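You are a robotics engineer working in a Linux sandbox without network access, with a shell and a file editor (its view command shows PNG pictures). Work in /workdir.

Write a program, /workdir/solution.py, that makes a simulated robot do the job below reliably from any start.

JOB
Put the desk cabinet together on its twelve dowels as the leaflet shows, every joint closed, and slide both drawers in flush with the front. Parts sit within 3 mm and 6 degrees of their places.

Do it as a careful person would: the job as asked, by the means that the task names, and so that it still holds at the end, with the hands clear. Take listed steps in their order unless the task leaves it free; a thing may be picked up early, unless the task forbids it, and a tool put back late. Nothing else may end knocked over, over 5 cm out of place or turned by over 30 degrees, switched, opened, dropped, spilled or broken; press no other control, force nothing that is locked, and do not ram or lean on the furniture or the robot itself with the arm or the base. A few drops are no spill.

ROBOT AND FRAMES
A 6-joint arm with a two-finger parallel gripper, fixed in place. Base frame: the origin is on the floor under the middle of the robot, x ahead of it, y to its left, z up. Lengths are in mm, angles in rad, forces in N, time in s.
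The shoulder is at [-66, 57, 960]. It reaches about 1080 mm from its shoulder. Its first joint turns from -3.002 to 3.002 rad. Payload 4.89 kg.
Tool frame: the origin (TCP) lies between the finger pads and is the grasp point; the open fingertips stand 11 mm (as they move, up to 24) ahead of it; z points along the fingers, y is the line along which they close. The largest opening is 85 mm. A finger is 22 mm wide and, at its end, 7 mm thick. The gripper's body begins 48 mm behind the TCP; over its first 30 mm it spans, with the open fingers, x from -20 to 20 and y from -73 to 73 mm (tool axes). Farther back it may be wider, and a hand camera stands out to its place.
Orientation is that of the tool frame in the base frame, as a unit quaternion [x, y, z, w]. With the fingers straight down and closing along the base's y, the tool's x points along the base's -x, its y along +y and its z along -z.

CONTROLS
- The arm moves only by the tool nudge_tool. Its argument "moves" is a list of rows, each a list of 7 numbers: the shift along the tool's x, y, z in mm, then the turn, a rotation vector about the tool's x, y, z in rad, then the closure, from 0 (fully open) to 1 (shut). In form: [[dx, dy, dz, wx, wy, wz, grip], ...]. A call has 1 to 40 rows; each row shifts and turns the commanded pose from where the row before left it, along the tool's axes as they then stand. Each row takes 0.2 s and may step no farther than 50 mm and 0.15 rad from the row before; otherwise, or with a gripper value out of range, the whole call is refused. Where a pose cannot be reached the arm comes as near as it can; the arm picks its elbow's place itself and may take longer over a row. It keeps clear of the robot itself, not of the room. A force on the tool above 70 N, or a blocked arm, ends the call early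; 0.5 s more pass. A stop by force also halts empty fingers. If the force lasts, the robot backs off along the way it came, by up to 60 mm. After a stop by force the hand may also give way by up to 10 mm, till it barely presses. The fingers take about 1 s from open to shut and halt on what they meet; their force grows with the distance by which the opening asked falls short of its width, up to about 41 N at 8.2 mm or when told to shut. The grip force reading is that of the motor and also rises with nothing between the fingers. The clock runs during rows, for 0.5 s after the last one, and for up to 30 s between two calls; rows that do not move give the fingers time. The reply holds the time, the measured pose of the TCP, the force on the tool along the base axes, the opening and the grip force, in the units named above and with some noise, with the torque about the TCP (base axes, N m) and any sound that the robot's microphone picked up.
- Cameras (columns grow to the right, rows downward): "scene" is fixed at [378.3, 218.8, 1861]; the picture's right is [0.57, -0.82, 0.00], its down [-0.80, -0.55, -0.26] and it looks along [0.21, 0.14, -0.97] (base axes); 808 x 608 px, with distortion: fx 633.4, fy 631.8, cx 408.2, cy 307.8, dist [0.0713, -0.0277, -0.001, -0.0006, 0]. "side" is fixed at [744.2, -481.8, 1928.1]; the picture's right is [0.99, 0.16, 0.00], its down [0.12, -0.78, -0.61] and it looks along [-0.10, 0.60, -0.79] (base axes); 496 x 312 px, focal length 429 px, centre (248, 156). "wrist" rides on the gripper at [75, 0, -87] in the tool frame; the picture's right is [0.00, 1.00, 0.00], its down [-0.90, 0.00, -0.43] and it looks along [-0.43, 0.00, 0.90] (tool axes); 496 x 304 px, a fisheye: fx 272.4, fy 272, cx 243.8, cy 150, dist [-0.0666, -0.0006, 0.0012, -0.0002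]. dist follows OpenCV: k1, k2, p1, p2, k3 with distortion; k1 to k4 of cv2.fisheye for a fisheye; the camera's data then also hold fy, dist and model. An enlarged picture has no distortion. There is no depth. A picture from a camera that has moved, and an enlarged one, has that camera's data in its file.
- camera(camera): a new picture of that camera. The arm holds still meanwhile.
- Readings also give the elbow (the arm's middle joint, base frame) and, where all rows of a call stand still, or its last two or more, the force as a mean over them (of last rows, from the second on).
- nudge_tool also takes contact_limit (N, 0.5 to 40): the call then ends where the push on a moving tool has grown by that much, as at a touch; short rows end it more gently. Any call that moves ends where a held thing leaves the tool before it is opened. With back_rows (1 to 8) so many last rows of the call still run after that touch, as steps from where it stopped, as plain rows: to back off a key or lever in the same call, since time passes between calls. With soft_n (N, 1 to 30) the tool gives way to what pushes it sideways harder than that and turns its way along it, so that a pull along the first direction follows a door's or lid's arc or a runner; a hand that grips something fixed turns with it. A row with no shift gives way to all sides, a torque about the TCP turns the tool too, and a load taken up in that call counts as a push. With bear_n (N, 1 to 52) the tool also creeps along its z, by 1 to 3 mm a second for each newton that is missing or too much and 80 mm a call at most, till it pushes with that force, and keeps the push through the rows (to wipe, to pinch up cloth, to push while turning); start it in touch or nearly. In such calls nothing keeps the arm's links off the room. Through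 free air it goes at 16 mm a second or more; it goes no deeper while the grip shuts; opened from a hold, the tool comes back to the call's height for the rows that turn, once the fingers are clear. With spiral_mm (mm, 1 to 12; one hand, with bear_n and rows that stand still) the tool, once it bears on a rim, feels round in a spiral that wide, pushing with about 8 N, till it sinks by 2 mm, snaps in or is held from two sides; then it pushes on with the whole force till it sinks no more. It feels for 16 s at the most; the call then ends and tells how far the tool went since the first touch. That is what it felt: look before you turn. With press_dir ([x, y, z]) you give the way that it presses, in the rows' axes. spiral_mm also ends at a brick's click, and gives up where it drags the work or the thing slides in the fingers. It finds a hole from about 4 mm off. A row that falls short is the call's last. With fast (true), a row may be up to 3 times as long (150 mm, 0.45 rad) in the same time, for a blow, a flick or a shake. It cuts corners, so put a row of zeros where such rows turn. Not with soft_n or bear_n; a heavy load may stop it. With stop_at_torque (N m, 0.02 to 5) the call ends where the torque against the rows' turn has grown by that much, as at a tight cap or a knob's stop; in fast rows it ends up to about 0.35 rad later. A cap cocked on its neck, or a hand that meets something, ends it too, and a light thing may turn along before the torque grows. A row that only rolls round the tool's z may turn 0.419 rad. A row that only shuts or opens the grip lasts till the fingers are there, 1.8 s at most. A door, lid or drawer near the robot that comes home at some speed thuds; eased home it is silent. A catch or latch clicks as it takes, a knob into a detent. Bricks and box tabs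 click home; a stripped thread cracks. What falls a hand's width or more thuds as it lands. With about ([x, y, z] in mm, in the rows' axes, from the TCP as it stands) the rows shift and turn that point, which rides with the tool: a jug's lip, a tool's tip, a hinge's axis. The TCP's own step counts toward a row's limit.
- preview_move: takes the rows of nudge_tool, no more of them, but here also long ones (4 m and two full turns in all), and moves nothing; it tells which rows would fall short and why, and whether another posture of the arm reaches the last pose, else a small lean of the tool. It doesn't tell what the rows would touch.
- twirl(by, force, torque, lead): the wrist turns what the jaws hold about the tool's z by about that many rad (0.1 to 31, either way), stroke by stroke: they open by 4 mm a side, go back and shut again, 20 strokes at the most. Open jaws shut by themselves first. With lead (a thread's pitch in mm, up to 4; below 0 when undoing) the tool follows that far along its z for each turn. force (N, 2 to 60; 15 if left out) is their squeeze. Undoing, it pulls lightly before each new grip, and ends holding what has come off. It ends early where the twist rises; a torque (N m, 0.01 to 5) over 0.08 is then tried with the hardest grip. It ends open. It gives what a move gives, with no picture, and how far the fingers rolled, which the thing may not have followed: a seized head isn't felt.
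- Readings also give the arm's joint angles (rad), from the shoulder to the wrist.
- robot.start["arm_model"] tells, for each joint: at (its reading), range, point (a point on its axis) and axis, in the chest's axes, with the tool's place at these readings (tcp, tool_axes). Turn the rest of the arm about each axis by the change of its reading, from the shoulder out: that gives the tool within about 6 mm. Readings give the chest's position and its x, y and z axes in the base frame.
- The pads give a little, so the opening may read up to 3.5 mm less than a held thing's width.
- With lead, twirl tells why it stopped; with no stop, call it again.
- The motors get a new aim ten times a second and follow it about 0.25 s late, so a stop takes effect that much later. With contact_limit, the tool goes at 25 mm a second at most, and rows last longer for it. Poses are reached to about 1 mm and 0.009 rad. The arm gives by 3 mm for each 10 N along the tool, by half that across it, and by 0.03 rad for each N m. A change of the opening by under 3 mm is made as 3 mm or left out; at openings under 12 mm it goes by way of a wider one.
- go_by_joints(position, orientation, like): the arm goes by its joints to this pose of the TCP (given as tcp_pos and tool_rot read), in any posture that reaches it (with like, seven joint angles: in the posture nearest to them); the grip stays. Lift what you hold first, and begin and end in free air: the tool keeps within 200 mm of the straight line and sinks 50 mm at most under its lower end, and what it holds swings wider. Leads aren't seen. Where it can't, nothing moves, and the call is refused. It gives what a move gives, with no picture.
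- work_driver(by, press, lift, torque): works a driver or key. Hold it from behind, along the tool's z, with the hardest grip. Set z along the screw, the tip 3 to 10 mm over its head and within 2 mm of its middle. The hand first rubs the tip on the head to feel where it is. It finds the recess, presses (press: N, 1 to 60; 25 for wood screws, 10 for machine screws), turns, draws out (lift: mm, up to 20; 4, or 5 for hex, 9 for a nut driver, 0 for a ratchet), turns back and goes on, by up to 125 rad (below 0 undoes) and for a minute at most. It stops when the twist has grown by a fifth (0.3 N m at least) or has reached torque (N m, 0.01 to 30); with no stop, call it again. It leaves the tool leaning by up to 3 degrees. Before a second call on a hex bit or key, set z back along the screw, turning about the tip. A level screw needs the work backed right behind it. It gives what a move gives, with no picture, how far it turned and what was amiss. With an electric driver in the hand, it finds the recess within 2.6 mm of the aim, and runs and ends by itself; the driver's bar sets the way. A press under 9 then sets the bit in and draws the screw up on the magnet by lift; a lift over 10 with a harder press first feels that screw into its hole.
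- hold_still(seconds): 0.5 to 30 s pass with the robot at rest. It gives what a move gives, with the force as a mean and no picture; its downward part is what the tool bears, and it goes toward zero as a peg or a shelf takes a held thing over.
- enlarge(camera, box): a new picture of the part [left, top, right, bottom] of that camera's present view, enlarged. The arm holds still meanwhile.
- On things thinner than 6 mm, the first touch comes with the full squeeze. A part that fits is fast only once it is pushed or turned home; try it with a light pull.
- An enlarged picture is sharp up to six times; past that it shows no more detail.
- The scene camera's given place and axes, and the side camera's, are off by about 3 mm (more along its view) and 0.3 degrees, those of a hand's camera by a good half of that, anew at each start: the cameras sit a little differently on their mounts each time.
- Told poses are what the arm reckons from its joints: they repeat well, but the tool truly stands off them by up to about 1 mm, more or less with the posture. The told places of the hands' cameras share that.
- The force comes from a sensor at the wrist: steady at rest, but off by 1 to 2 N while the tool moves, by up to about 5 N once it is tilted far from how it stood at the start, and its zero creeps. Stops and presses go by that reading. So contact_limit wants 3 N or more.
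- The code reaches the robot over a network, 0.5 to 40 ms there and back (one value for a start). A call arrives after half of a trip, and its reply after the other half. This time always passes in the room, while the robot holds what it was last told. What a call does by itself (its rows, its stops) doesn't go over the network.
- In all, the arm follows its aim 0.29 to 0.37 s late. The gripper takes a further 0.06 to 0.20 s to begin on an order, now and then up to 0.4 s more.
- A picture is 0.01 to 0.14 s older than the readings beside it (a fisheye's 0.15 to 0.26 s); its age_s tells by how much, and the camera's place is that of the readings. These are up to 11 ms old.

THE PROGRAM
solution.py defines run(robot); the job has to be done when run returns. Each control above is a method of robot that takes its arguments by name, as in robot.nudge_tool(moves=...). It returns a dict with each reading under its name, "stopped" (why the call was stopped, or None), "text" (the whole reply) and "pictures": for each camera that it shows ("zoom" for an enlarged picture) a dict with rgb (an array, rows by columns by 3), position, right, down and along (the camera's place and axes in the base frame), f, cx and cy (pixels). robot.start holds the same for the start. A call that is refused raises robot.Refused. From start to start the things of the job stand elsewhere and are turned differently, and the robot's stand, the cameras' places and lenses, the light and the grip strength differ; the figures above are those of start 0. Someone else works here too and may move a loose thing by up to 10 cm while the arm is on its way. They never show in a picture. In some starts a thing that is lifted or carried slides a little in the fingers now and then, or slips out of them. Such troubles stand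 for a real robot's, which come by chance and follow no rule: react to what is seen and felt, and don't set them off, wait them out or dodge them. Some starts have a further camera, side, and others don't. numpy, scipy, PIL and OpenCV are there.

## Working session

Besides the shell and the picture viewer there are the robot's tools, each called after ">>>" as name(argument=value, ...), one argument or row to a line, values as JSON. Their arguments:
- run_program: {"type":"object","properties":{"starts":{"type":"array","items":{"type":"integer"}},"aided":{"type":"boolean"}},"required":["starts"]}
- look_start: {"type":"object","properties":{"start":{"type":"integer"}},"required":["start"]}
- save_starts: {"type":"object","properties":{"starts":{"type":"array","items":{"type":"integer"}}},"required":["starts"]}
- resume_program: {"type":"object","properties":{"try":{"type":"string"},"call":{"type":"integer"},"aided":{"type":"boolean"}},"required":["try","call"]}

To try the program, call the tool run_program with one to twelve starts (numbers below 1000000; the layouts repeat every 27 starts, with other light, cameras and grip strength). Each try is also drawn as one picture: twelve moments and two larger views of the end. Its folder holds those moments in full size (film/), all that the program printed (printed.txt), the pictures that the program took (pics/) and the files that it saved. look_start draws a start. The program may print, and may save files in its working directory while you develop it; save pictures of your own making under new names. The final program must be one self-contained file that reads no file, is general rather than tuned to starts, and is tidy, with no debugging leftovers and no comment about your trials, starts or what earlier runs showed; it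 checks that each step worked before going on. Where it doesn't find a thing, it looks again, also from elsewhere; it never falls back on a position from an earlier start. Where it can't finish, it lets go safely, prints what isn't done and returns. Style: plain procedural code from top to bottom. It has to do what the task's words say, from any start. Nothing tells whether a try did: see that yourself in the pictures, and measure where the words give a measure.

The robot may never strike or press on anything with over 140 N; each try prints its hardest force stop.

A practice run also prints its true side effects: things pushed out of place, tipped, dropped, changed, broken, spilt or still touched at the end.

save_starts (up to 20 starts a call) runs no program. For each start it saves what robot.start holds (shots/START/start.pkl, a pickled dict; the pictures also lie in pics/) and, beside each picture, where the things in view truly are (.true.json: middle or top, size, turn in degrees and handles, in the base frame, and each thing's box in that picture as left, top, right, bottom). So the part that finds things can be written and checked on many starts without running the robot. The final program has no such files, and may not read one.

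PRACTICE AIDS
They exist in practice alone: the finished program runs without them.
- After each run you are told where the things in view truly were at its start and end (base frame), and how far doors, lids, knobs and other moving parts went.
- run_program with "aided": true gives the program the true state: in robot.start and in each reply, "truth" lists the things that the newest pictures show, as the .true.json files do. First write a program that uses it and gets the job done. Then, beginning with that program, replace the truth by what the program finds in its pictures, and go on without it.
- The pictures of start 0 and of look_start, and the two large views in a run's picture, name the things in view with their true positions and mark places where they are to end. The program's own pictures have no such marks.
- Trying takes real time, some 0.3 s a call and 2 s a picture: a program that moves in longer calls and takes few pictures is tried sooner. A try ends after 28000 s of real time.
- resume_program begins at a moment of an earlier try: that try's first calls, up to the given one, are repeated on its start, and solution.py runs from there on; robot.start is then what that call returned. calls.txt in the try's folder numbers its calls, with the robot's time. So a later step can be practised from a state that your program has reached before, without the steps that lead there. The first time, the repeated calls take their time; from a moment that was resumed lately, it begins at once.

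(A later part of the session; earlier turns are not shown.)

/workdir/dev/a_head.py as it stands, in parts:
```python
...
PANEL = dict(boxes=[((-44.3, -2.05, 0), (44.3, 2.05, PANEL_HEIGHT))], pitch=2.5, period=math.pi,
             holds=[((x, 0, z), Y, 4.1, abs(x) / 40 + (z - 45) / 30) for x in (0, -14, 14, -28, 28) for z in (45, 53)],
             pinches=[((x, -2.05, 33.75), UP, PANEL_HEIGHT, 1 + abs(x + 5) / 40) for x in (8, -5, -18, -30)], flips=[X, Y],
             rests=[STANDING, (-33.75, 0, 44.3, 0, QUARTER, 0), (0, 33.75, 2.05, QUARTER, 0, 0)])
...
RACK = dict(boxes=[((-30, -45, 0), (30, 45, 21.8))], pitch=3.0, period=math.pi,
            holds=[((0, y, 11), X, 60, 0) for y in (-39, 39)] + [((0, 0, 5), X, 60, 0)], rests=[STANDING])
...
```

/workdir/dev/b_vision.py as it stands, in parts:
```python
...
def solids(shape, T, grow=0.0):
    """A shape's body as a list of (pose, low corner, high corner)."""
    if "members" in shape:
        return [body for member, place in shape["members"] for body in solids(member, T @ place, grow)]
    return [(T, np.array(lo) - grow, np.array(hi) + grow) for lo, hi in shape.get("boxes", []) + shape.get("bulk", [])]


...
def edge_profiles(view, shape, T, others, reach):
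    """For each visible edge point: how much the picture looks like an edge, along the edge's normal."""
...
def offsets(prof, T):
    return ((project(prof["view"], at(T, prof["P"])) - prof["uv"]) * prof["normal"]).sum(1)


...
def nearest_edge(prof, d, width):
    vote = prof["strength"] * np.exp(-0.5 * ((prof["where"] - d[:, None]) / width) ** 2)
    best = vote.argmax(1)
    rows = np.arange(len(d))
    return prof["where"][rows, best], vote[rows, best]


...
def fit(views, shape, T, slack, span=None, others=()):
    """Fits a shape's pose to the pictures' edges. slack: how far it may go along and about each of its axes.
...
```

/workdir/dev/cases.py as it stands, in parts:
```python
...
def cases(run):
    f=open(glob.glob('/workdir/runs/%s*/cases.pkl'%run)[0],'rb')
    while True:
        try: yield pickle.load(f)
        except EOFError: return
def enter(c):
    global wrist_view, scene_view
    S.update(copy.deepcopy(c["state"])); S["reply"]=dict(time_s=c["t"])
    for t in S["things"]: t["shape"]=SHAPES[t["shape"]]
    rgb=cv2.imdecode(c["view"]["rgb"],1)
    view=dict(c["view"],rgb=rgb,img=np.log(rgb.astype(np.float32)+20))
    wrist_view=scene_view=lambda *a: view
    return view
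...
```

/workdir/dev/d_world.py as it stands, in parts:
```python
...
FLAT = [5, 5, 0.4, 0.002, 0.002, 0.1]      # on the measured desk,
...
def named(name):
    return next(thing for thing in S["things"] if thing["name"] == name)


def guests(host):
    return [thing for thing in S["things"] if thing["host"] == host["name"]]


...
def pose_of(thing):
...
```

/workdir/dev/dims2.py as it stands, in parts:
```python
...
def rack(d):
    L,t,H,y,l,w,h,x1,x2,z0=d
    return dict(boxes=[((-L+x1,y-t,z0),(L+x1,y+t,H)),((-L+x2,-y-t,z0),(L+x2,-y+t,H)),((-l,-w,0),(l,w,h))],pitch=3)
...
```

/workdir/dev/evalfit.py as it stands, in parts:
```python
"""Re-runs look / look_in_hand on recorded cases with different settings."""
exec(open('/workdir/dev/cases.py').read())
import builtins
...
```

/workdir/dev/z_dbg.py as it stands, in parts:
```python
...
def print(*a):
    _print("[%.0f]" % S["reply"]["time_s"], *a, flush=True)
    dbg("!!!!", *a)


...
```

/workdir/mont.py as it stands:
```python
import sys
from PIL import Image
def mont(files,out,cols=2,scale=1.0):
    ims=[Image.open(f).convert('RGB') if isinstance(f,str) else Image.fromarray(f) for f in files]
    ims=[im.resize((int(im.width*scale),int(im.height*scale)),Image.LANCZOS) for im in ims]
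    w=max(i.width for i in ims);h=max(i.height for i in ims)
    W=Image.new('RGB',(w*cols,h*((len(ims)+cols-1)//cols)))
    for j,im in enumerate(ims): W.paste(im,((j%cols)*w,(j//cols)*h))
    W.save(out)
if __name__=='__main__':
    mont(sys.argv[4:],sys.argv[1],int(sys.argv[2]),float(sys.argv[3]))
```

```bash
cd /workdir; cat dev/z_dbg.py dev/cases.py dev/t_drop.py dev/drop_cfg.py dev/build.py show.py; ls runs/028*/ | head -30; grep -n -E '!!!!|=== step|inspected|look rack|move |pick |check rack' runs/028*/log.txt | head -150
```

```text
# ---- debugging
import pickle, time, os
np.set_printoptions(precision=1, suppress=True, linewidth=170)
DBG = dict(n=0, t0=time.time(), calls=0, log=open("log.txt", "w") if os.path.basename(os.getcwd()) not in ("workdir", "dev") else None)
SHAPES = dict(BASE=BASE, UPRIGHT=UPRIGHT, PANEL=PANEL, TOP=TOP, DRAWER=DRAWER, DOWEL=DOWEL, HOLDER=HOLDER, RACK=RACK, LEAFLET=LEAFLET)
_print = print


def print(*a):
    _print("[%.0f]" % S["reply"]["time_s"], *a, flush=True)
    dbg("!!!!", *a)


def dbg(*a):
    _print("[%.0f]" % S["reply"]["time_s"], *a, flush=True, file=DBG["log"])


def dbg_move(reply, options):
    extra = [l for l in reply["text"].split("\n") if l.split(":")[0] not in ("time_s", "tcp_pos", "tool_rot", "contact_force", "moment", "gripper_width",
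             "grasp_force", "joint angles", "elbow", "chest position", "chest axes", "mean force") and not l.startswith("joints allow") and "changed by as much" not in l]
    if extra:
        dbg("     mv", options, "p", S["tool"][:3, 3], "F", S["force"], "M", reply["moment"], "w", S["opening"], " / ".join(extra)[:230])


def dbg_fit(name, view, items, others=()):
    im = cv2.resize(view["rgb"], None, fx=1.5, fy=1.5, interpolation=cv2.INTER_CUBIC)
    for shape, T in items:
        p = edge_profiles(view, shape, T, others, 2)
        if p:
            w, v = nearest_edge(p, offsets(p, T), 1.2)
            for q, x in zip(p["uv"], v):
                cv2.circle(im, tuple(int(a) for a in np.round(((q + 0.5) * 1.5 - 0.5) * 8)), 9, (0, 255, 0) if x > 0.4 else (255, 0, 0), -1, cv2.LINE_AA, 3)
    DBG["n"] += 1
    cv2.putText(im, "%d %s t=%.0f" % (DBG["n"], name, S["reply"]["time_s"]), (5, 22), 0, 0.7, (255, 255, 0), 2)
    cv2.imwrite("f%04d_%03d_%s.jpg" % (S["reply"]["time_s"], DBG["n"], name.replace(" ", "_")), im[..., ::-1], [cv2.IMWRITE_JPEG_QUALITY, 80])


def dbg_step(k, name, where):
    dbg("=== step", k, name, where, "real %.0f cpu %.0f" % (time.time() - DBG["t0"], time.process_time()))
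    state = {key: v for key, v in S.items() if key not in ("robot", "reply", "grips")}
    state["things"] = [dict(t, shape=next(n for n, s in SHAPES.items() if s is t["shape"])) for t in S["things"]]
    small = lambda v: dict(v, img=v["img"][..., :1].astype(np.uint8), rgb=None)
    state["overview"] = small(S["overview"]); state["lens"] = dict(S["lens"], rgb=S["lens"]["rgb"][..., :1] * 0)
    if "chart" in S: state["chart"] = dict(x=S["chart"]["x"].astype(np.float32), y=S["chart"]["y"].astype(np.float32), desk=S["chart"]["desk"], cell=S["chart"]["cell"])
    import gzip
    pickle.dump((k, state), gzip.open("state%02d_%.1f.pkl" % (k, S["reply"]["time_s"]), "wb", 1))


def load_state(path):
    import gzip
    k, state = pickle.load(gzip.open(path, "rb"))
    S.update(state, grips={})
    for t in S["things"]:
        t["shape"] = SHAPES[t["shape"]]
    return k


_begin = begin


def begin(robot):
    if robot.start["time_s"] < 1:
        return _begin(robot)
    S["robot"] = robot
    note(robot.start)


def dbg_resume(robot):
    if robot.start["time_s"] < 1:
        return 0
    k = load_state(open("/workdir/dev/resume.txt").read().strip())
    note(robot.start)
    S["adrift"] = True
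    return k


def _record(function):
    def wrapped(*a):
        import sys
        view = function(*a)
        caller = sys._getframe(1)
        thing = caller.f_locals.get("thing")
        state = {key: S[key] for key in ("tool", "opening", "mount", "desk", "scene_error", "eye", "places", "aim") if key in S}
        state["things"] = [dict(t, shape=next(n for n, s in SHAPES.items() if s is t["shape"])) for t in S["things"]]
        small = dict(view, img=None, rgb=cv2.imencode(".png", view["rgb"])[1])
        with open("cases.pkl", "ab") as f:
            pickle.dump(dict(t=S["reply"]["time_s"], caller=caller.f_code.co_name, name=thing["name"] if isinstance(thing, dict) else None, state=state, view=small), f)
        return view
    return wrapped


wrist_view, scene_view = _record(wrist_view), _record(scene_view)


def dbg_error(trouble):
    if not isinstance(trouble, Trouble):
        import traceback
        dbg(traceback.format_exc())


def dbg_final():
    robot, base = S["robot"], named("base")
    if "truth" not in robot.start or base["T"] is None:
        return
    seen = {}
    for p in [(-54, -60, 60), (54, -60, 60), (-54, 55, 60), (54, 55, 60), (-108, 0, 60), (108, 0, 60), (0, 0, 60)]:
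        u, v = project(S["overview"], at(base["T"], p))
        for t in robot.enlarge(camera="scene", box=[int(u - 12), int(v - 9), int(u + 12), int(v + 9)]).get("truth", []):
            seen[t["name"], tuple(t["centre"])] = t
    b = [t for t in seen.values() if t["name"] == "cabinet base"]
    T = pose(np.r_[b[0]["centre"][:2], 740], yaw_of(base["T"])) if b else base["T"]
    lines = {}
    for key in sorted(seen):
        t = seen[key]
        lines.setdefault(t["name"], []).append("(%.0f %.0f %.0f y%.0f t%s)" % (*at(inv(T), t["centre"]), math.degrees(wrap(math.radians(t["yaw"]) - yaw_of(T), math.pi)), t.get("tilt")))
    for name in lines:
        if "dowel" in name:
            print("TRUE", name, len(lines[name]), sorted(set(l.split()[2] for l in lines[name])))
        else:
            print("TRUE", name, " ".join(lines[name]))


_run = run


def run(robot):
    _run(robot)
    dbg_final()
"""Offline access to recorded pictures with the program's state."""
import glob, sys, copy
exec(compile(open('/workdir/solution.py').read(),'/workdir/solution.py','exec'))
sys.path.insert(0,'/workdir')
from mont import mont
S["reply"]=dict(time_s=0)
def cases(run):
    f=open(glob.glob('/workdir/runs/%s*/cases.pkl'%run)[0],'rb')
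    while True:
        try: yield pickle.load(f)
        except EOFError: return
def enter(c):
    global wrist_view, scene_view
    S.update(copy.deepcopy(c["state"])); S["reply"]=dict(time_s=c["t"])
    for t in S["things"]: t["shape"]=SHAPES[t["shape"]]
    rgb=cv2.imdecode(c["view"]["rgb"],1)
    view=dict(c["view"],rgb=rgb,img=np.log(rgb.astype(np.float32)+20))
    wrist_view=scene_view=lambda *a: view
    return view
SHOWN=[]
def dbg_fit(name,view,items,others=()):
    im=cv2.resize(view["rgb"],None,fx=1.5,fy=1.5,interpolation=cv2.INTER_CUBIC)
    for shape,T in items:
        p=edge_profiles(view,shape,T,others,2)
        if p:
            w,v=nearest_edge(p,offsets(p,T),1.2)
            for q,x in zip(p["uv"],v): cv2.circle(im,tuple(int(a) for a in np.round(((q+0.5)*1.5-0.5)*8)),9,(0,255,0) if x>0.4 else (255,0,0),-1,cv2.LINE_AA,3)
    cv2.putText(im,"%s t=%.0f"%(name,S["reply"]["time_s"]),(5,22),0,0.7,(255,255,0),2)
    SHOWN.append(im)
learn_arm(pickle.load(open("/workdir/shots/1/start.pkl","rb")))


# practice harness: opens the fingers on the way, to exercise the recovery
import sys as _sys
DROP = dict(rng=None, count={}, odds=dict(DOWEL=0.16, UPRIGHT=0.4, PANEL=0.55, TOP=0.3, DRAWER=0.3, RACK=0.1), into_drawer=False, only=None)
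exec(open("/workdir/dev/drop_cfg.py").read())
_rows_along = rows_along


def rows_along(poses, stride):
    rows = _rows_along(poses, stride)
    thing = held()
    if not thing or _sys._getframe(2).f_code.co_name != "travel" or _sys._getframe(3).f_code.co_name not in ("put_in", "start_drawer", "set_down") or len(rows) < 6:
        return rows
    if DROP["rng"] is None:
        DROP["rng"] = np.random.default_rng(int(S["overview"]["f"][0] * 1000) + DROP.get("seed", 0))
    rng, kind = DROP["rng"], next(n for n, s in SHAPES.items() if s is thing["shape"])
    if DROP["count"].get(thing["name"]) or rng.random() > DROP["odds"].get(kind, 0):
        return rows
    DROP["count"][thing["name"]] = 1
    k = int(rng.integers(2, len(rows) - 3))
    if DROP["into_drawer"]:
        drawer = min(neighbours(thing, "tips")[1:], key=lambda d: distance(d["T"][:3, 3]))
        goal = pose(at(drawer["T"], (rng.uniform(-12, 12), rng.uniform(-10, 15), 0)) - middle_of(thing["shape"], rows[-1][1] @ thing["seat"]) + [0, 0, 110]) @ rows[-1][1]
        goal = tool_at(within_reach(posture(goal)))
        rows = _rows_along(sum(route(S["aim"], goal, max(r[1][2, 3] for r in rows), 1000), []), stride)
        k = len(rows)
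        rows += [([0.0] * 6 + [1.0], rows[-1][1])] * 4
    wide = max(0.0, round(1 - (thing["grip"]["width"] + 12) / FULL_OPENING, 3))
    rows = rows[:k] + [(r[:6] + [wide], T) for r, T in rows[k:k + 3]]
    rows += [([0.0] * 6 + [wide], rows[-1][1])] * 2 + [([0.0] * 6 + [1.0], rows[-1][1])] * 8
    print("TEST drop", thing["name"], "at", rows[k][1][:3, 3])
    return rows


class _Enough(BaseException):
    pass


_dbg_step = dbg_step


def dbg_step(k, name, where):
    _dbg_step(k, name, where)
    if k > DROP.get("last", 99):
        raise _Enough


_run2 = run


def run(robot):
    try:
        _run2(robot)
    except _Enough:
        park()
        dbg_final()
DROP.update(odds=dict(PANEL=1.0), into_drawer=True, last=13)
import sys
a=sys.argv[1:]
final='final' in a
files=['a_head.py','b_vision.py','c_motion.py','d_world.py','e_task.py','f_run.py']
s=''.join(open('/workdir/dev/'+f).read() for f in files)
if final: s=''.join(l for l in s.splitlines(True) if not l.rstrip().endswith('#dbg'))
else: s+=''.join(open('/workdir/dev/'+f).read() for f in ['z_dbg.py']+[f for f in a if f.endswith('.py')])
compile(s,'s','exec');open('/workdir/solution.py','w').write(s)
"""show.py COLS SCALE RUN:t0-t1[:word] ... -> pics/a.png"""
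import sys,glob,os
from mont import mont
fs=[]
for a in sys.argv[3:]:
    p=a.split(':'); t=[float(x) for x in p[1].split('-')]; t=[t[0]-1,t[-1]+0.1]
    fs+=[f for f in sorted(glob.glob('/workdir/runs/%s*/f[0-9]*.jpg'%p[0])) if t[0]<=int(os.path.basename(f)[1:].split('_')[0])<=t[1] and (len(p)<3 or p[2] in os.path.basename(f))]
if os.path.exists('pics/a.png'): os.remove('pics/a.png')
print([os.path.basename(f) for f in fs]); mont(fs[:12],'/workdir/pics/a.png',int(sys.argv[1]),float(sys.argv[2]))
calls.txt
cases.pkl
f0524_001_rack.jpg
f0543_002_anew.jpg
f0556_003_guess_back_panel_2.jpg
f0570_004_inspect_back_panel_2.jpg
f0570_005_inspect_back_panel_2.jpg
f0582_006_rack.jpg
f0604_007_guess_rack.jpg
f0604_008_guess_rack.jpg
f0623_009_inspect_rack.jpg
f0623_010_inspect_rack.jpg
f0628_011_guess_rack.jpg
f0635_012_guess_rack.jpg
f0650_013_inspect_rack.jpg
f0650_014_inspect_rack.jpg
f0663_015_inspect_rack.jpg
f0663_016_inspect_rack.jpg
f0670_017_guess_rack.jpg
f0670_018_guess_rack.jpg
f0670_019_guess_rack.jpg
f0670_020_guess_rack.jpg
f0670_021_guess_rack.jpg
f0670_022_guess_rack.jpg
f0670_023_guess_rack.jpg
f0670_024_guess_rack.jpg
f0670_025_guess_rack.jpg
f0670_026_guess_rack.jpg
f0670_027_guess_rack.jpg
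f0670_028_guess_rack.jpg
1:[515] === step 12 back panel (-54.0,) real 1 cpu 0
2:[515] pick back panel 2 lean 20 room 7.4 [22.2  0.  67.4]  
3:[524]   look rack [ 1.2  0.7 -0.2] 3 0.85
4:[524]   look rack [ 1.1  0.7 -0.2] 3 0.85
10:[544] !!!! back panel: the back panel 2 slipped in the fingers
18:[554]   check rack [-1.1 -0.9  0.2] 0.91
22:[570]     inspected back panel 2 [ 890.7 -104.9  742.8] [  0.2 100.    0.2] 0.86 0.86 [161, 161, 161, 161, 161, 161, 161, 161]
29:[576]   check rack [-1.1 -0.9  0.1] 0.91
31:[576] move rack from [1059.9  -64.5  740.1] to [820.   20.  740.1] [0. 0. 1.] None
32:[576] pick rack lean 20 room 8.0 [ 0.  45.4 28.6]  
33:[582]   look rack [0.4 0.6 0.1] 1 0.82
34:[582]   look rack [0.4 0.6 0.1] 1 0.82
37:[591] !!!! back panel: the rack slipped in the fingers
51:[624]     inspected rack [1035.6  -76.8  777.2] [  0.    0.3 100. ] 0.45 0.45 [51, 51, 47, 47, 52, 52, 47, 47]
58:[650]     inspected rack [1035.4  -76.9  777.6] [  0.2   0.4 100. ] 0.44 0.44 [48, 48, -17, -17, -35, -35, -45, -45]
59:[664]     inspected rack [1087.7  -56.8  783.9] [  2.6  -1.5 100. ] 0.28 0.28 [-36, -36]
80:[734]     inspected rack [1035.6  -76.7  777.4] [  0.3   0.2 100. ] 0.45 0.45 [50, 50, 50, 50, 50, 50, 50, 50]
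81:[747]     inspected rack [1089.4  133.9  756. ] [11.3 21.6 97. ] 0.25 0.22 [-50, -30, -59, -52, -36, -36, -50, -50]
82:[759]     inspected rack [954.4 151.7 755. ] [ -1.8   1.4 100. ] 0.25 0.2 [-34, -21, -21, -71, -71, -69, -49, -49]
83:[773]     inspected rack [571.6 423.9 746.9] [25.3 13.  95.9] 0.24 0.24 [-40, -38, -51]
95:[889]     inspected rack [1036.3  -76.9  776.4] [ 0.1 -3.6 99.9] 0.43 0.43 [44, 44, 44, 44, -25, -25, 39, 39]
96:[902]     inspected rack [1203.8 -325.5  760.2] [ 0.9 -9.7 99.5] 0.23 0.23 [-70, -70, -57, -57]
97:[915]     inspected rack [1140.9 -282.9  790.2] [-15.3 -65.5  74. ] 0.19 0.19 [-69, -69, -66, -66, -93, -93]
98:[933]     inspected rack [264.2 467.2 753.8] [-9.3 21.  97.3] 0.16 0.16 [-96, -96]
112:[965]     inspected rack [1035.3  -76.8  777.6] [  0.1  -0.5 100. ] 0.45 0.45 [46, 46, 46, 46, 51, 51, 49, 49]
119:[992]     inspected rack [1035.5  -76.7  777.1] [ -0.1   0.8 100. ] 0.44 0.44 [45, 45, -38, -38, -60, -60, -15, -15]
139:[1069]     inspected rack [1035.3  -76.7  777.5] [ -0.2   0.1 100. ] 0.44 0.44 [45, 45, 48, 48, 45, 45, 48, 48]
140:[1082]     inspected rack [1090.7  124.1  752.3] [-25.8   1.5  96.6] 0.23 0.17 [-61, -51, -58, -25, -25, -26, -57, -57]
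141:[1094]     inspected rack [952.  152.4 755.9] [ 1.  13.5 99.1] 0.23 0.18 [-47, -26, -26, -44, -44, -55, -55, -54]
142:[1108]     inspected rack [567.3 431.  780.3] [-71.   13.2  69.2] 0.15 0.15 [-95, -118]
155:[1222]     inspected rack [1035.2  -76.9  777.3] [  0.1  -0.7 100. ] 0.45 0.45 [52, 52, 49, 49, 19, 19, -22, -22]
156:[1236]     inspected rack [1143.3 -285.8  788.5] [ -0.3 -46.3  88.6] 0.26 0.26 [-50, -50, -41, -41]
157:[1248]     inspected rack [1142.3 -278.6  788.4] [-19.5 -64.3  74. ] 0.18 0.18 [-82, -82, -68, -68]
158:[1264]     inspected rack [472.3 252.  753.4] [-13.5  10.4  98.5] 0.21 0.21 [-83, -83, -63]
159:[1264] !!!! back panel: the rack was not found
173:[1305]     inspected rack [1035.5  -76.9  777.3] [  0.1   0.4 100. ] 0.44 0.44 [47, 47, 47, 47, 43, 43, 43, 43]
180:[1332]     inspected rack [1035.4  -76.8  777.7] [  0.1  -0.  100. ] 0.45 0.45 [53, 53, -39, -39, -12, -12, -33, -33]
181:[1345]     inspected rack [1085.8  -57.5  775.4] [  0.2 -10.2  99.5] 0.4 0.4 [25, 25]
201:[1420]     inspected rack [1035.2  -77.   777.6] [ -0.3  -0.4 100. ] 0.45 0.45 [50, 50, 44, 44, 44, 44, 51, 51]
202:[1433]     inspected rack [1095.4  129.2  753.8] [-1.1 -7.1 99.7] 0.32 0.23 [-58, -56, -7, -13, -35, -35, -6, -6]
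203:[1445]     inspected rack [949.7 148.2 761.3] [ 1.9 14.1 99. ] 0.25 0.25 [-33, -41, -39, -39, -30, -30, -27, -27]
204:[1458]     inspected rack [565.9 431.1 741.4] [-7.7 14.8 98.6] 0.27 0.27 [-30, -54, -52, -41, -45, -29]
215:[1576]     inspected rack [1045.8  -87.1  780.1] [-0.1 10.7 99.4] 0.49 0.49 [52, 52, 52, 52, 70, 70, -30, -30]
216:[1589]     inspected rack [485.3 245.6 747.3] [ 1.3 30.1 95.3] 0.27 0.27 [-35, -35]
217:[1601]     inspected rack [1135.6 -290.2  794.7] [  1.5 -43.1  90.2] 0.19 0.19 [-84, -84, -70, -70, -102, -102]
218:[1619]     inspected rack [262.5 466.7 755.3] [ 0.9  7.2 99.7] 0.18 0.18 [-100, -100]
225:[1624]   check rack [ 0.4 -2.5  0.4] 0.57
226:[1624]   check rack [-1.   0.1 -3.6] 0.45
231:[1646]     inspected rack [1035.4  -76.7  777.7] [  0.5   0.4 100. ] 0.44 0.44 [43, 43, 48, 48, -34, -34, 26, 26]
235:[1667]     inspected rack [1036.1  -73.7  776.9] [-10.8  13.8  98.5] 0.38 0.38 [-45, -45, 18, 18, -46, -46]
236:[1680]     inspected rack [1104.9  -54.6  761.4] [ 5.   0.1 99.9] 0.28 0.28 [-41, -41]
256:[1752]     inspected rack [1035.6  -76.9  777.4] [ -0.1   0.2 100. ] 0.45 0.45 [53, 53, 47, 47, 53, 53, 47, 47]
257:[1765]     inspected rack [1094.7  134.4  752.4] [14.4  7.1 98.7] 0.26 0.23 [-63, -56, -53, -53, -28, -28, -20, -20]
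258:[1777]     inspected rack [938.9 153.9 756. ] [-44.9  -6.9  89.1] 0.23 0.21 [-38, -38, -54, -26, -26, -57, -57, -36]
259:[1789]     inspected rack [1016.8  -39.3  779.2] [  6.5 -62.7  77.6] 0.18 0.18 [-84, -84]
270:[1887]     inspected rack [1035.3  -76.8  777.8] [  0.1  -0.8 100. ] 0.45 0.45 [52, 52, 52, 52, -48, -48, -23, -23]
271:[1903]     inspected rack [265.4 457.4 768.8] [-0.8  8.3 99.6] 0.22 0.22 [-77, -77]
272:[1918]     inspected rack [1149.2 -285.5  785. ] [ -4.6 -63.8  76.9] 0.2 0.2 [-60, -60, -99, -99, -101, -101]
273:[1934]     inspected rack [478.6 241.2 772.1] [-8.  29.2 95.3] 0.21 0.21 [-69, -69]
274:[1934] move rack from [1035.5  -76.9  740.1] to [820.   20.  740.1] [0. 0. 1.] None
275:[1934] pick rack lean 10 room 8.0 [ 0.  42.2 29.4]  
276:[1939]   look rack [ 0.5  0.5 -0.2] 2 0.59
277:[1939]   look rack [ 0.5  0.5 -0.2] 2 0.59
278:[1939]   look rack [ 0.5  0.5 -0.2] 2 0.59
283:[1955] move back panel 2 from [ 865.2 -127.   742.1] to [819.8 -22.  790.6] [-1.  0.  0.] rack
284:[1955] pick back panel 2 lean 40 room 5.0 [-7.4 17.9 33.8]  pinch
287:[1970] !!!! TEST drop back panel 2 at [919.  128.1 857.6]
288:[1980] !!!! back panel: the back panel 2 slipped in the fingers
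295:[1992]   check rack [-0.4  0.7  1. ] 0.79
302:[2013]     inspected back panel 2 [948.5 147.6 779. ] [58.5 79.1 17.9] 0.61 0.61 [-14, -14, 79, 79, 79, 79, -24, -24]
303:[2023]     inspected back panel 2 [861.3  27.5 778.6] [-98.3 -18.1   0.2] 0.44 0.44 [-33, -47, -23, 19, -38, -49, -27, 13]
304:[2034]     inspected back panel 2 [773.6 -14.9 797.3] [-91.3  39.5 -10.1] 0.08 0.08 [-87]
311:[2057]     inspected back panel 2 [ 871.1 -202.2  752.4] [ -0.  -42.1  90.7] 0.41 0.41 [-53, -53, -29, -29, 21, 21]
312:[2067]     inspected back panel 2 [ 898.5 -193.   769.7] [-17.5  97.6 -13. ] 0.07 0.07 [-86, -86]
313:[2078]     inspected back panel 2 [768.2 -13.  749.6] [26.5 96.4  0.4] 0.3 0.3 [-15, -13]
344:[2147]     inspected back panel 2 [1168.6 -337.4  781.4] [-81.5   6.8  57.5] 0.3 0.3 [-70, -70, -14, -14, -83, -83, -90, -90]
345:[2162]     inspected back panel 2 [948.7 147.7 779. ] [-58.6  79.  -18. ] 0.66 0.66 [101, 101, 101, 101, 101, 101, -4, -4]
346:[2174]     inspected back panel 2 [548.5 410.7 770.5] [-47.7 -19.7  85.6] 0.35 0.35 [-52, -52, -2, -2, 1, 1, -7, -7]
347:[2186]     inspected back panel 2 [1092.1  128.9  746.6] [ 1.9 99.9 -4.7] 0.51 0.28 [2, 2, 15, 15, 10, 10, -10, -10]
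377:[2300]     inspected back panel 2 [1134.5 -292.6  782.3] [-98.7  16.2   1.2] 0.33 0.33 [-7, -7, -61, -61, -17, -17, -76, -76]
378:[2314]     inspected back panel 2 [367.1 781.8 771. ] [ 0.3 28.2 95.9] 0.28 0.28 [-23, -23]
379:[2324]     inspected back panel 2 [530.3 420.9 774.3] [  2.6 -26.5  96.4] 0.44 0.44 [29, 29, -6]
380:[2334]     inspected back panel 2 [662.2 491.3 746. ] [ 6.4 93.9 33.9] 0.58 0.47 [-22, -22, 42, 27]
387:[2340]   check rack [-0.3  0.6  0.9] 0.78
388:[2340] move drawer 1 from [937.5 146.9 740.1] to [920.  100.  740.1] [0. 0. 1.] None
389:[2340] pick drawer 1 lean 0 room 8.0 [  0.  -51.5  68. ]  
396:[2369] pick drawer 1 lean 60 room 5.1 [-20.8 -51.5  59. ]  
400:[2376] !!!! back panel: the drawer 1 is not where it was seen
406:[2389]   check rack [-0.4  0.7  0.8] 0.79
410:[2428]     inspected drawer 1 [928.8  92.9 769.4] [ -0.3   0.6 100. ] 0.65 0.65 [236, 236, 236, 236, 21, 21, 108, 108]
414:[2465]     inspected drawer 1 [928.5  93.  769.3] [ -0.2   0.4 100. ] 0.64 0.64 [228, 228, 66, 66, -3, -3, 133, 133]
415:[2476]     inspected drawer 1 [899.8 102.6 803.9] [ 19.1 -98.1  -2.3] 0.29 0.29 [-34, -34]
446:[2796]     inspected drawer 1 [928.5  93.  769.4] [ -0.2   0.5 100. ] 0.62 0.62 [212, 212, 212, 212, 212, 212, 212, 212]
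447:[2810]     inspected drawer 1 [1217.  -361.7  767.2] [-100.    -1.2    0.3] 0.18 0.18 [-72, -72, -100, -100, -118, -118, -123, -123]
448:[2823]     inspected drawer 1 [1151.8 -352.4  790.6] [-100.     0.6   -0.1] 0.23 0.23 [-55, -55]
449:[2839]     inspected drawer 1 [542.6 397.6 797.5] [90.1 43.4 -3.1] 0.11 0.11 [-134, -120, -130, -115, -124, -178, -114, -136]
465:[3188]     inspected drawer 1 [928.7  92.9 769.3] [  0.    0.6 100. ] 0.66 0.66 [123, 123, 240, 240, 240, 240, 240, 240]
466:[3202]     inspected drawer 1 [1156.9 -327.4  760.9] [ -1.8 -18.8  98.2] 0.22 0.22 [-98, -98, -95, -95]
467:[3216]     inspected drawer 1 [555.  418.3 796.6] [ 93.3  -1.1 -36. ] 0.16 0.16 [-59, -101, -62]
468:[3226]     inspected drawer 1 [712.9 521.4 779.9] [ 1.7 97.5 22.1] 0.45 0.45 [45, 45, 36, 36]
472:[3250]     inspected back panel 2 [923.1 114.6 759.8] [-56.1  81.   17.1] 0.44 0.44 [-14, -14, 21, 21, 14, 14, 5, 5]
473:[3260]     inspected back panel 2 [852.5  31.5 774.2] [-99.   -4.4  13.4] 0.38 0.38 [-22, 7, -18, -48]
477:[3278]     inspected back panel 2 [924.7 126.3 775.5] [18.2 95.8 22.2] 0.33 0.33 [-36, -36, -5, -5, -15, -15, -20, -20]
509:[3353]     inspected back panel 2 [919.6 110.5 779. ] [-58.5 -78.9  18.7] 0.74 0.74 [136, 136, -23, -23, -20, -20, -11, -11]
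510:[3353] pick drawer 1 lean 60 room 5.1 [-20.8 -51.5  59. ]  
525:[3414]   check rack [-0.5  0.7  0.8] 0.79
532:[3439]     inspected back panel 2 [366.3 544.4 742.5] [ -0.  100.   -0.5] 0.84 0.84 [153, 153, 149, 149, 153, 153, 149, 149]
539:[3445]   check rack [-0.3  0.6  0.7] 0.78
541:[3445] move back panel 2 from [364.1 578.1 742.1] to [819.8 -22.  790.6] [-1.  0.  0.] rack
542:[3445] pick back panel 2 lean 50 room 4.7 [-23.8  17.2  33.8]  pinch
549:[3467]   look rack [0.3 1.1 0.1] -9 0.81
550:[3467]   look rack [0.4 1.  0.2] -13 0.8
556:[3486] pick back panel 2 lean 60 room 4.5 [-11.9   0.   65.7]  
557:[3495]   look rack [-1.6  0.1  1.2] -1 0.29
558:[3495]   look rack [2.1 3.2 0.9] 10 0.34
559:[3495]   look rack [-8.1 -5.7 -0.7] -1 0.35
560:[3495] !!!! back panel: the rack is not where it was seen
570:[3528]     inspected rack [828.    7.8 778.8] [-44.4  -5.2  89.5] 0.26 0.26 [-107, -107, -115, -115, -80, -80, -126, -126]
580:[3618]     inspected rack [819.9  20.7 787.4] [  1.   -2.8 100. ] 0.39 0.39 [-122, -122, -111, -111, 32, 32, -98, -98]
581:[3629]     inspected rack [902.2  90.4 788.2] [-11.5 -18.   97.7] 0.24 0.24 [-70, -70]
582:[3643]     inspected rack [520.1 382.6 801.5] [  6.3 -27.   96.1] 0.12 0.12 [-159]
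583:[3654]     inspected rack [1091.7  134.4  771.4] [-24.1  -5.4  96.9] 0.23 0.21 [-46, -46, -63, -63, -85, -85, -82, -82]
589:[3767]     inspected rack [1117.8 -317.   796.4] [  2.2 -54.6  83.7] 0.19 0.19 [-84, -84, -105, -105, -79, -79, -124, -124]
590:[3780]     inspected rack [1128.8 -309.   786.3] [  6.8 -68.8  72.2] 0.2 0.2 [-101, -101, -91, -91]
591:[3791]     inspected rack [814.6  23.4 797.7] [-24.1   4.3  97. ] 0.22 0.22 [-94, -94]
592:[3791] !!!! back panel: the back panel 2 was not found
602:[3819]     inspected rack [824.7  25.  786. ] [-4.2  0.2 99.9] 0.27 0.27 [-106, -106, -109, -109, -68, -68, -134, -134]
605:[3837]     inspected rack [814.5  23.9 797.3] [-24.2   3.6  97. ] 0.23 0.23 [-91, -91]
616:[3902]     inspected rack [819.8  20.8 787.6] [  1.1  -2.8 100. ] 0.38 0.38 [-118, -118, -114, -114, 28, 28, -99, -99]
617:[3912]     inspected rack [903.6  89.8 787.8] [-11.2 -17.6  97.8] 0.23 0.23 [-77, -77]
618:[3923]     inspected rack [953.3 150.1 808.4] [  6.  -26.8  96.2] 0.16 0.16 [-136, -136]
619:[3935]     inspected rack [1092.5  133.5  768.6] [-26.   -1.6  96.6] 0.23 0.19 [-45, -45, -60, -60, -86, -86, -89, -89]
625:[4054]     inspected rack [1171.2 -314.8  780.3] [ -2.  -15.9  98.7] 0.21 0.21 [-83, -83, -123, -123, -94, -94]
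626:[4067]     inspected rack [1134.2 -309.6  794. ] [  0.6 -48.6  87.4] 0.2 0.2 [-152, -152, -123, -123, -92, -92, -101, -101]
627:[4079]     inspected rack [814.2  23.9 797.7] [-26.9   5.   96.2] 0.23 0.23 [-90, -90]
628:[4085] !!!! Not done: back panel, back panel, upper dowel, upper dowel, upper dowel, upper dowel, upper dowel, upper dowel, top, drawer, drawer, put the rack back, check the drawers, clear the hand
629:[4085] !!!! TRUE beech dowel 6 ['22']
630:[4085] !!!! TRUE cabinet base (0 0 10 y-0 t0)
631:[4085] !!!! TRUE cabinet top (-260 2 22 y-4 t0)
632:[4085] !!!! TRUE cabinet upright (-108 0 51 y-0 t0) (0 0 51 y-0 t0) (109 0 51 y-0 t0)
633:[4085] !!!! TRUE teal drawer (316 130 29 y1 t0)
634:[4085] !!!! TRUE thin back panel (217 -169 50 y85 t90) (237 -115 40 y-5 t6)
635:[4085] !!!! TRUE yellow drawer (237 -10 29 y-79 t0)
```

```bash
cd /workdir; python3 show.py 3 0.6 028:582-582 028:623-623 028:1939-1939:rack 028:3467-3467:rack 028:3495-3495 028:3618-3618:inspect 028:2376-2376 028:2428-2428:inspect
```

```text
['f0582_006_rack.jpg', 'f0623_009_inspect_rack.jpg', 'f0623_010_inspect_rack.jpg', 'f1939_203_rack.jpg', 'f3467_343_rack.jpg', 'f3494_344_rack.jpg', 'f3617_361_inspect_rack.jpg', 'f3617_362_inspect_rack.jpg', 'f2375_264_drawer_1.jpg', 'f2428_266_inspect_drawer_1.jpg', 'f2428_267_inspect_drawer_1.jpg']
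```

View /workdir/pics/a.png

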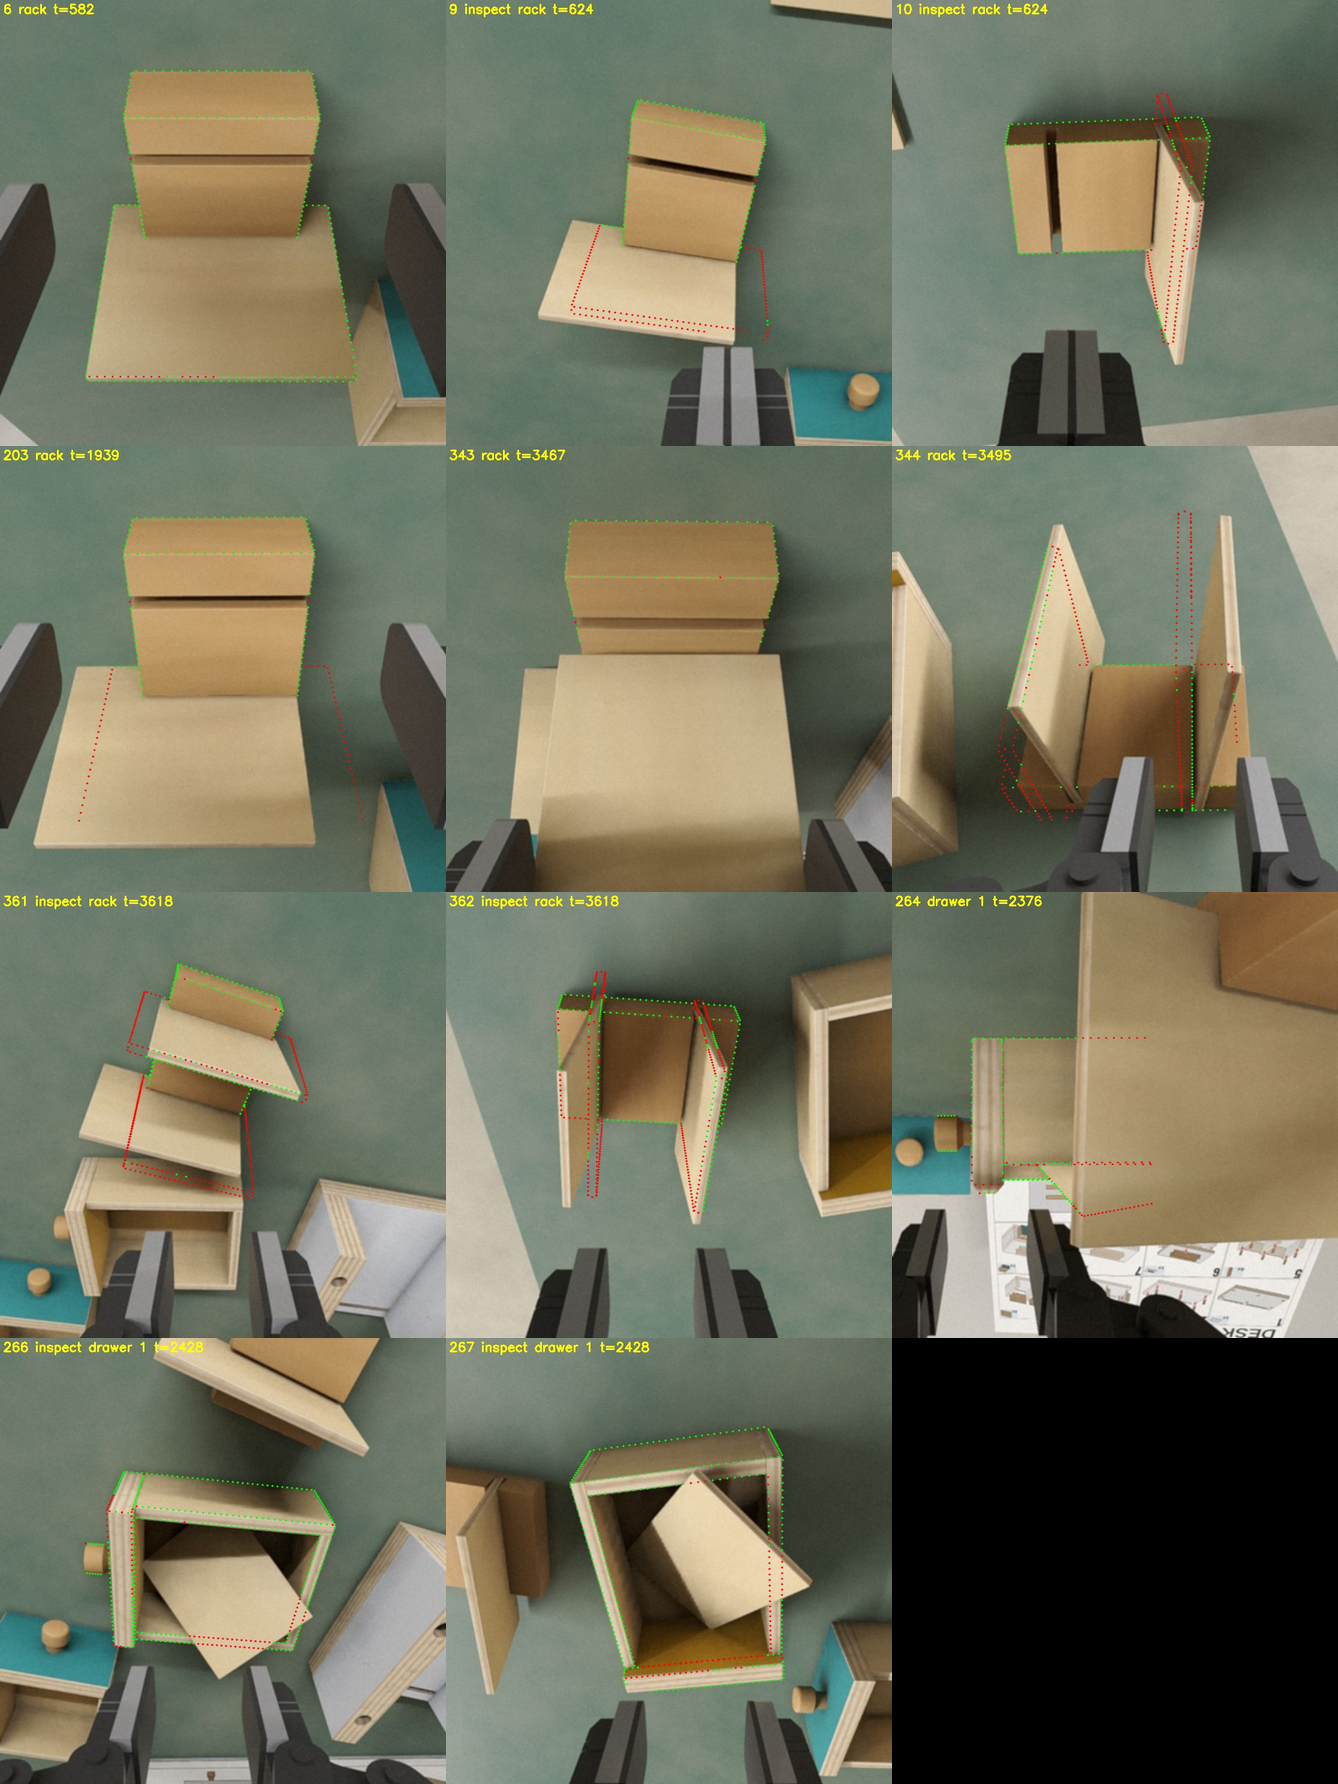

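```bash
cd /workdir; cp -r dev dev_old7; python3 dev/build.py; grep -h inspected runs/02[1-8]*/log.txt | awk '{print}' | sed -E 's/.*inspected ([a-z ]+[0-9]*) \[.*\] \[.*\] ([0-9.]+) ([0-9.]+) (\[.*\])/\3 \1 \4/' | sort -r | head -60 | cut -c1-90
cat > dev/x5.py <<'E'
exec(open('/workdir/dev/cases.py').read())
for c in cases('028'):
    if c['caller']=='look' and c['name']=='rack' and c['t']<2000 and c['t']>580:
        view=enter(c); rack=named('rack')
        T=fit([view],RACK,rack['T'],FLAT,(4,4,0,0,0,.03),solids(PANEL,pose_of(guests(rack)[0]),16))[0]
        for sy in (1,-1):
          out=[]
          for y in np.arange(20,30,0.25):
            sh=dict(lines=[((-28,sy*y,21.8),(28,sy*y,21.8))],pitch=2)
            p=edge_profiles(view,sh,T,[],2)
            w,v=nearest_edge(p,offsets(p,T),0.6); out.append('%.2f:%.1f'%(y,v.mean()))
          print(c['t'],sy,' '.join(o for o in out if not o.endswith('0.0')))
E
cd dev; python3 x5.py
```

```text
0.97 dowel 9 [10, 10, 10, 10, 7, 7, 51, 51]
0.91 dowel 8 [52, 52, 51, 51, 51, 51, 51, 51]
0.88 top [514, 514, 514, 514, 0, 0, 232, 232]
0.88 rack [182, 182, 182, 182, -28, -28, 182, 182]
0.87 rack [-7, -7, 146, 146, 16, 16, 146, 146]
0.86 dowel 6 [60, 60, 60, 60, 60, 59, 60, 37]
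0.86 back panel 2 [161, 161, 161, 161, 161, 161, 161, 161]
0.84 back panel 2 [153, 153, 149, 149, 153, 153, 149, 149]
0.83 top [493, 493, 493, 493, 229, 229, 493, 493]
0.82 teal drawer [331, 331, 113, 113, 202, 202, 43, 43]
0.82 back panel 1 [125, 125, 125, 116, 114]
0.8 teal drawer [322, 322, 182, 182, 323, 323, 320, 320]
0.8 back panel 1 [169, 169, 168, 168, 169, 169, 169, 169]
0.78 back panel 2 [0, -5, 119, 119]
0.78 back panel 1 [-13, -13, -5, -5, 0, 109, -19, 16]
0.77 back panel 1 [37, -37, -37, 126]
0.76 drawer 1 [316, 316, -14, -14, 174, 174, 54, 54]
0.76 dowel 11 [46, -2, 0, -2, 5, 0, 46, 45]
0.74 back panel 2 [136, 136, -23, -23, -20, -20, -11, -11]
0.71 back panel 1 [52, 52, -9, -10, 58, 59, 71, 89]
0.71 back panel 1 [11, 11, 93, 93, 93, 93, -2, -2]
0.68 back panel 1 [-1, 65, 65, 42, -49, 37]
0.66 drawer 1 [123, 123, 240, 240, 240, 240, 240, 240]
0.66 back panel 2 [13, 16, 95, 63, 22, 8, 44, 11]
0.66 back panel 2 [101, 101, 101, 101, 101, 101, -4, -4]
0.65 drawer 1 [236, 236, 236, 236, 21, 21, 108, 108]
0.64 drawer 1 [228, 228, 66, 66, -3, -3, 133, 133]
0.63 back panel 1 [44, 72, 44, 44, 67]
0.62 drawer 1 [212, 212, 212, 212, 212, 212, 212, 212]
0.61 back panel 2 [-14, -14, 79, 79, 79, 79, -24, -24]
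0.59 back panel 1 [73, 73, 41, 17, 17, 30, 30, 30]
0.59 back panel 1 [71, 61, 61, 37, 37, 41, 41, -2]
0.57 back panel 1 [42, 42, 42, 42, 40, 40, 40, 14]
0.54 dowel 8 [24, 24, 21, 21, 17, 17, 17, 17]
0.54 back panel 1 [-31, -31, -20, -20, 42, 42, 64, 64]
0.53 rack [-46, -46, 72, 72, 72, 72, 93, 93]
0.52 back panel 1 [9, 9, 46, 46, 41, 41, -16, -16]
0.52 back panel 1 [52, 52, 44, 44]
0.51 rack [73, 73, 86, 86, 2, 2, 28, 28]
0.5 back panel 1 [34, 34, 32, 32, 31, 31, -15, -15]
0.5 back panel 1 [-64, -64, 42, 42, -55, -55, -21, -21]
0.49 rack [52, 52, 52, 52, 70, 70, -30, -30]
0.49 back panel 2 [7, 5, 30, -11, -11, 7, 30, 34]
0.49 back panel 2 [4, 5, 4, 34, 34, -14, -14, 24]
0.49 back panel 2 [30, 8, 27, -14, -14, 12, 28, 33]
0.49 back panel 2 [15, 15, 46, 23, -32, -32]
0.49 back panel 2 [-12, -12, 3, 46, -34, -34, -36, -36]
0.49 back panel 1 [-46, -46, 39, 39, -39, -39, 18, 18]
0.49 back panel 1 [-18, -18, 47, -25, -25]
0.48 rack [-36, -36, -40, -40, 69, 69, 48, 48]
0.48 rack [-33, -33, 58, 58, 70, 70, -42, -42]
0.48 back panel 2 [9, 25, 25, -13, -13, 30, 31, 31]
0.48 back panel 1 [6, 6, 44, 6, -42, -42]
0.48 back panel 1 [38, 38, -11, -11, -10, -10]
0.47 back panel 2 [14, 14, -60, -60, -23, -23, 28, 28]
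0.47 back panel 2 [-22, -22, 42, 27]
0.47 back panel 1 [32, 14, 14]
0.46 back panel 2 [19, 6, -13, -23, -24]
0.46 back panel 1 [7, 7, -40, -40, 30, 30, -12, -12]
0.46 back panel 1 [7, 7, -17, -17, -42, -42, 27, 27]
[582] 582.5 1 20.50:0.1 20.75:0.1 21.00:0.4 21.25:0.2 21.50:0.1 22.00:0.1 22.25:0.4 22.50:0.7 22.75:0.5 23.00:0.2 26.00:0.2 26.25:0.4 26.50:0.8 26.75:0.5 27.00:0.2 27.25:0.1 27.50:0.5 27.75:1.0 28.00:0.8 28.25:0.3
[582] !!!! 582.5 1 20.50:0.1 20.75:0.1 21.00:0.4 21.25:0.2 21.50:0.1 22.00:0.1 22.25:0.4 22.50:0.7 22.75:0.5 23.00:0.2 26.00:0.2 26.25:0.4 26.50:0.8 26.75:0.5 27.00:0.2 27.25:0.1 27.50:0.5 27.75:1.0 28.00:0.8 28.25:0.3
[582] 582.5 -1 21.25:0.2 21.50:0.4 21.75:0.8 22.00:0.9 22.25:0.8 22.50:0.4 22.75:0.2
[582] !!!! 582.5 -1 21.25:0.2 21.50:0.4 21.75:0.8 22.00:0.9 22.25:0.8 22.50:0.4 22.75:0.2
[1939] 1939.3 1 20.75:0.1 21.00:0.1 21.25:0.3 21.50:0.1 22.25:0.2 22.50:0.6 22.75:0.4 23.00:0.1 25.50:0.2 25.75:0.6 26.00:0.7 26.25:0.3 26.50:0.1 27.25:0.2 27.50:0.8 27.75:0.9 28.00:0.3
[1939] !!!! 1939.3 1 20.75:0.1 21.00:0.1 21.25:0.3 21.50:0.1 22.25:0.2 22.50:0.6 22.75:0.4 23.00:0.1 25.50:0.2 25.75:0.6 26.00:0.7 26.25:0.3 26.50:0.1 27.25:0.2 27.50:0.8 27.75:0.9 28.00:0.3
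[1939] 1939.3 -1 21.50:0.1 21.75:0.2 22.00:0.5 22.25:0.6 22.50:0.7 22.75:0.6 23.00:0.3 23.25:0.2 23.50:0.1
[1939] !!!! 1939.3 -1 21.50:0.1 21.75:0.2 22.00:0.5 22.25:0.6 22.50:0.7 22.75:0.6 23.00:0.3 23.25:0.2 23.50:0.1
```

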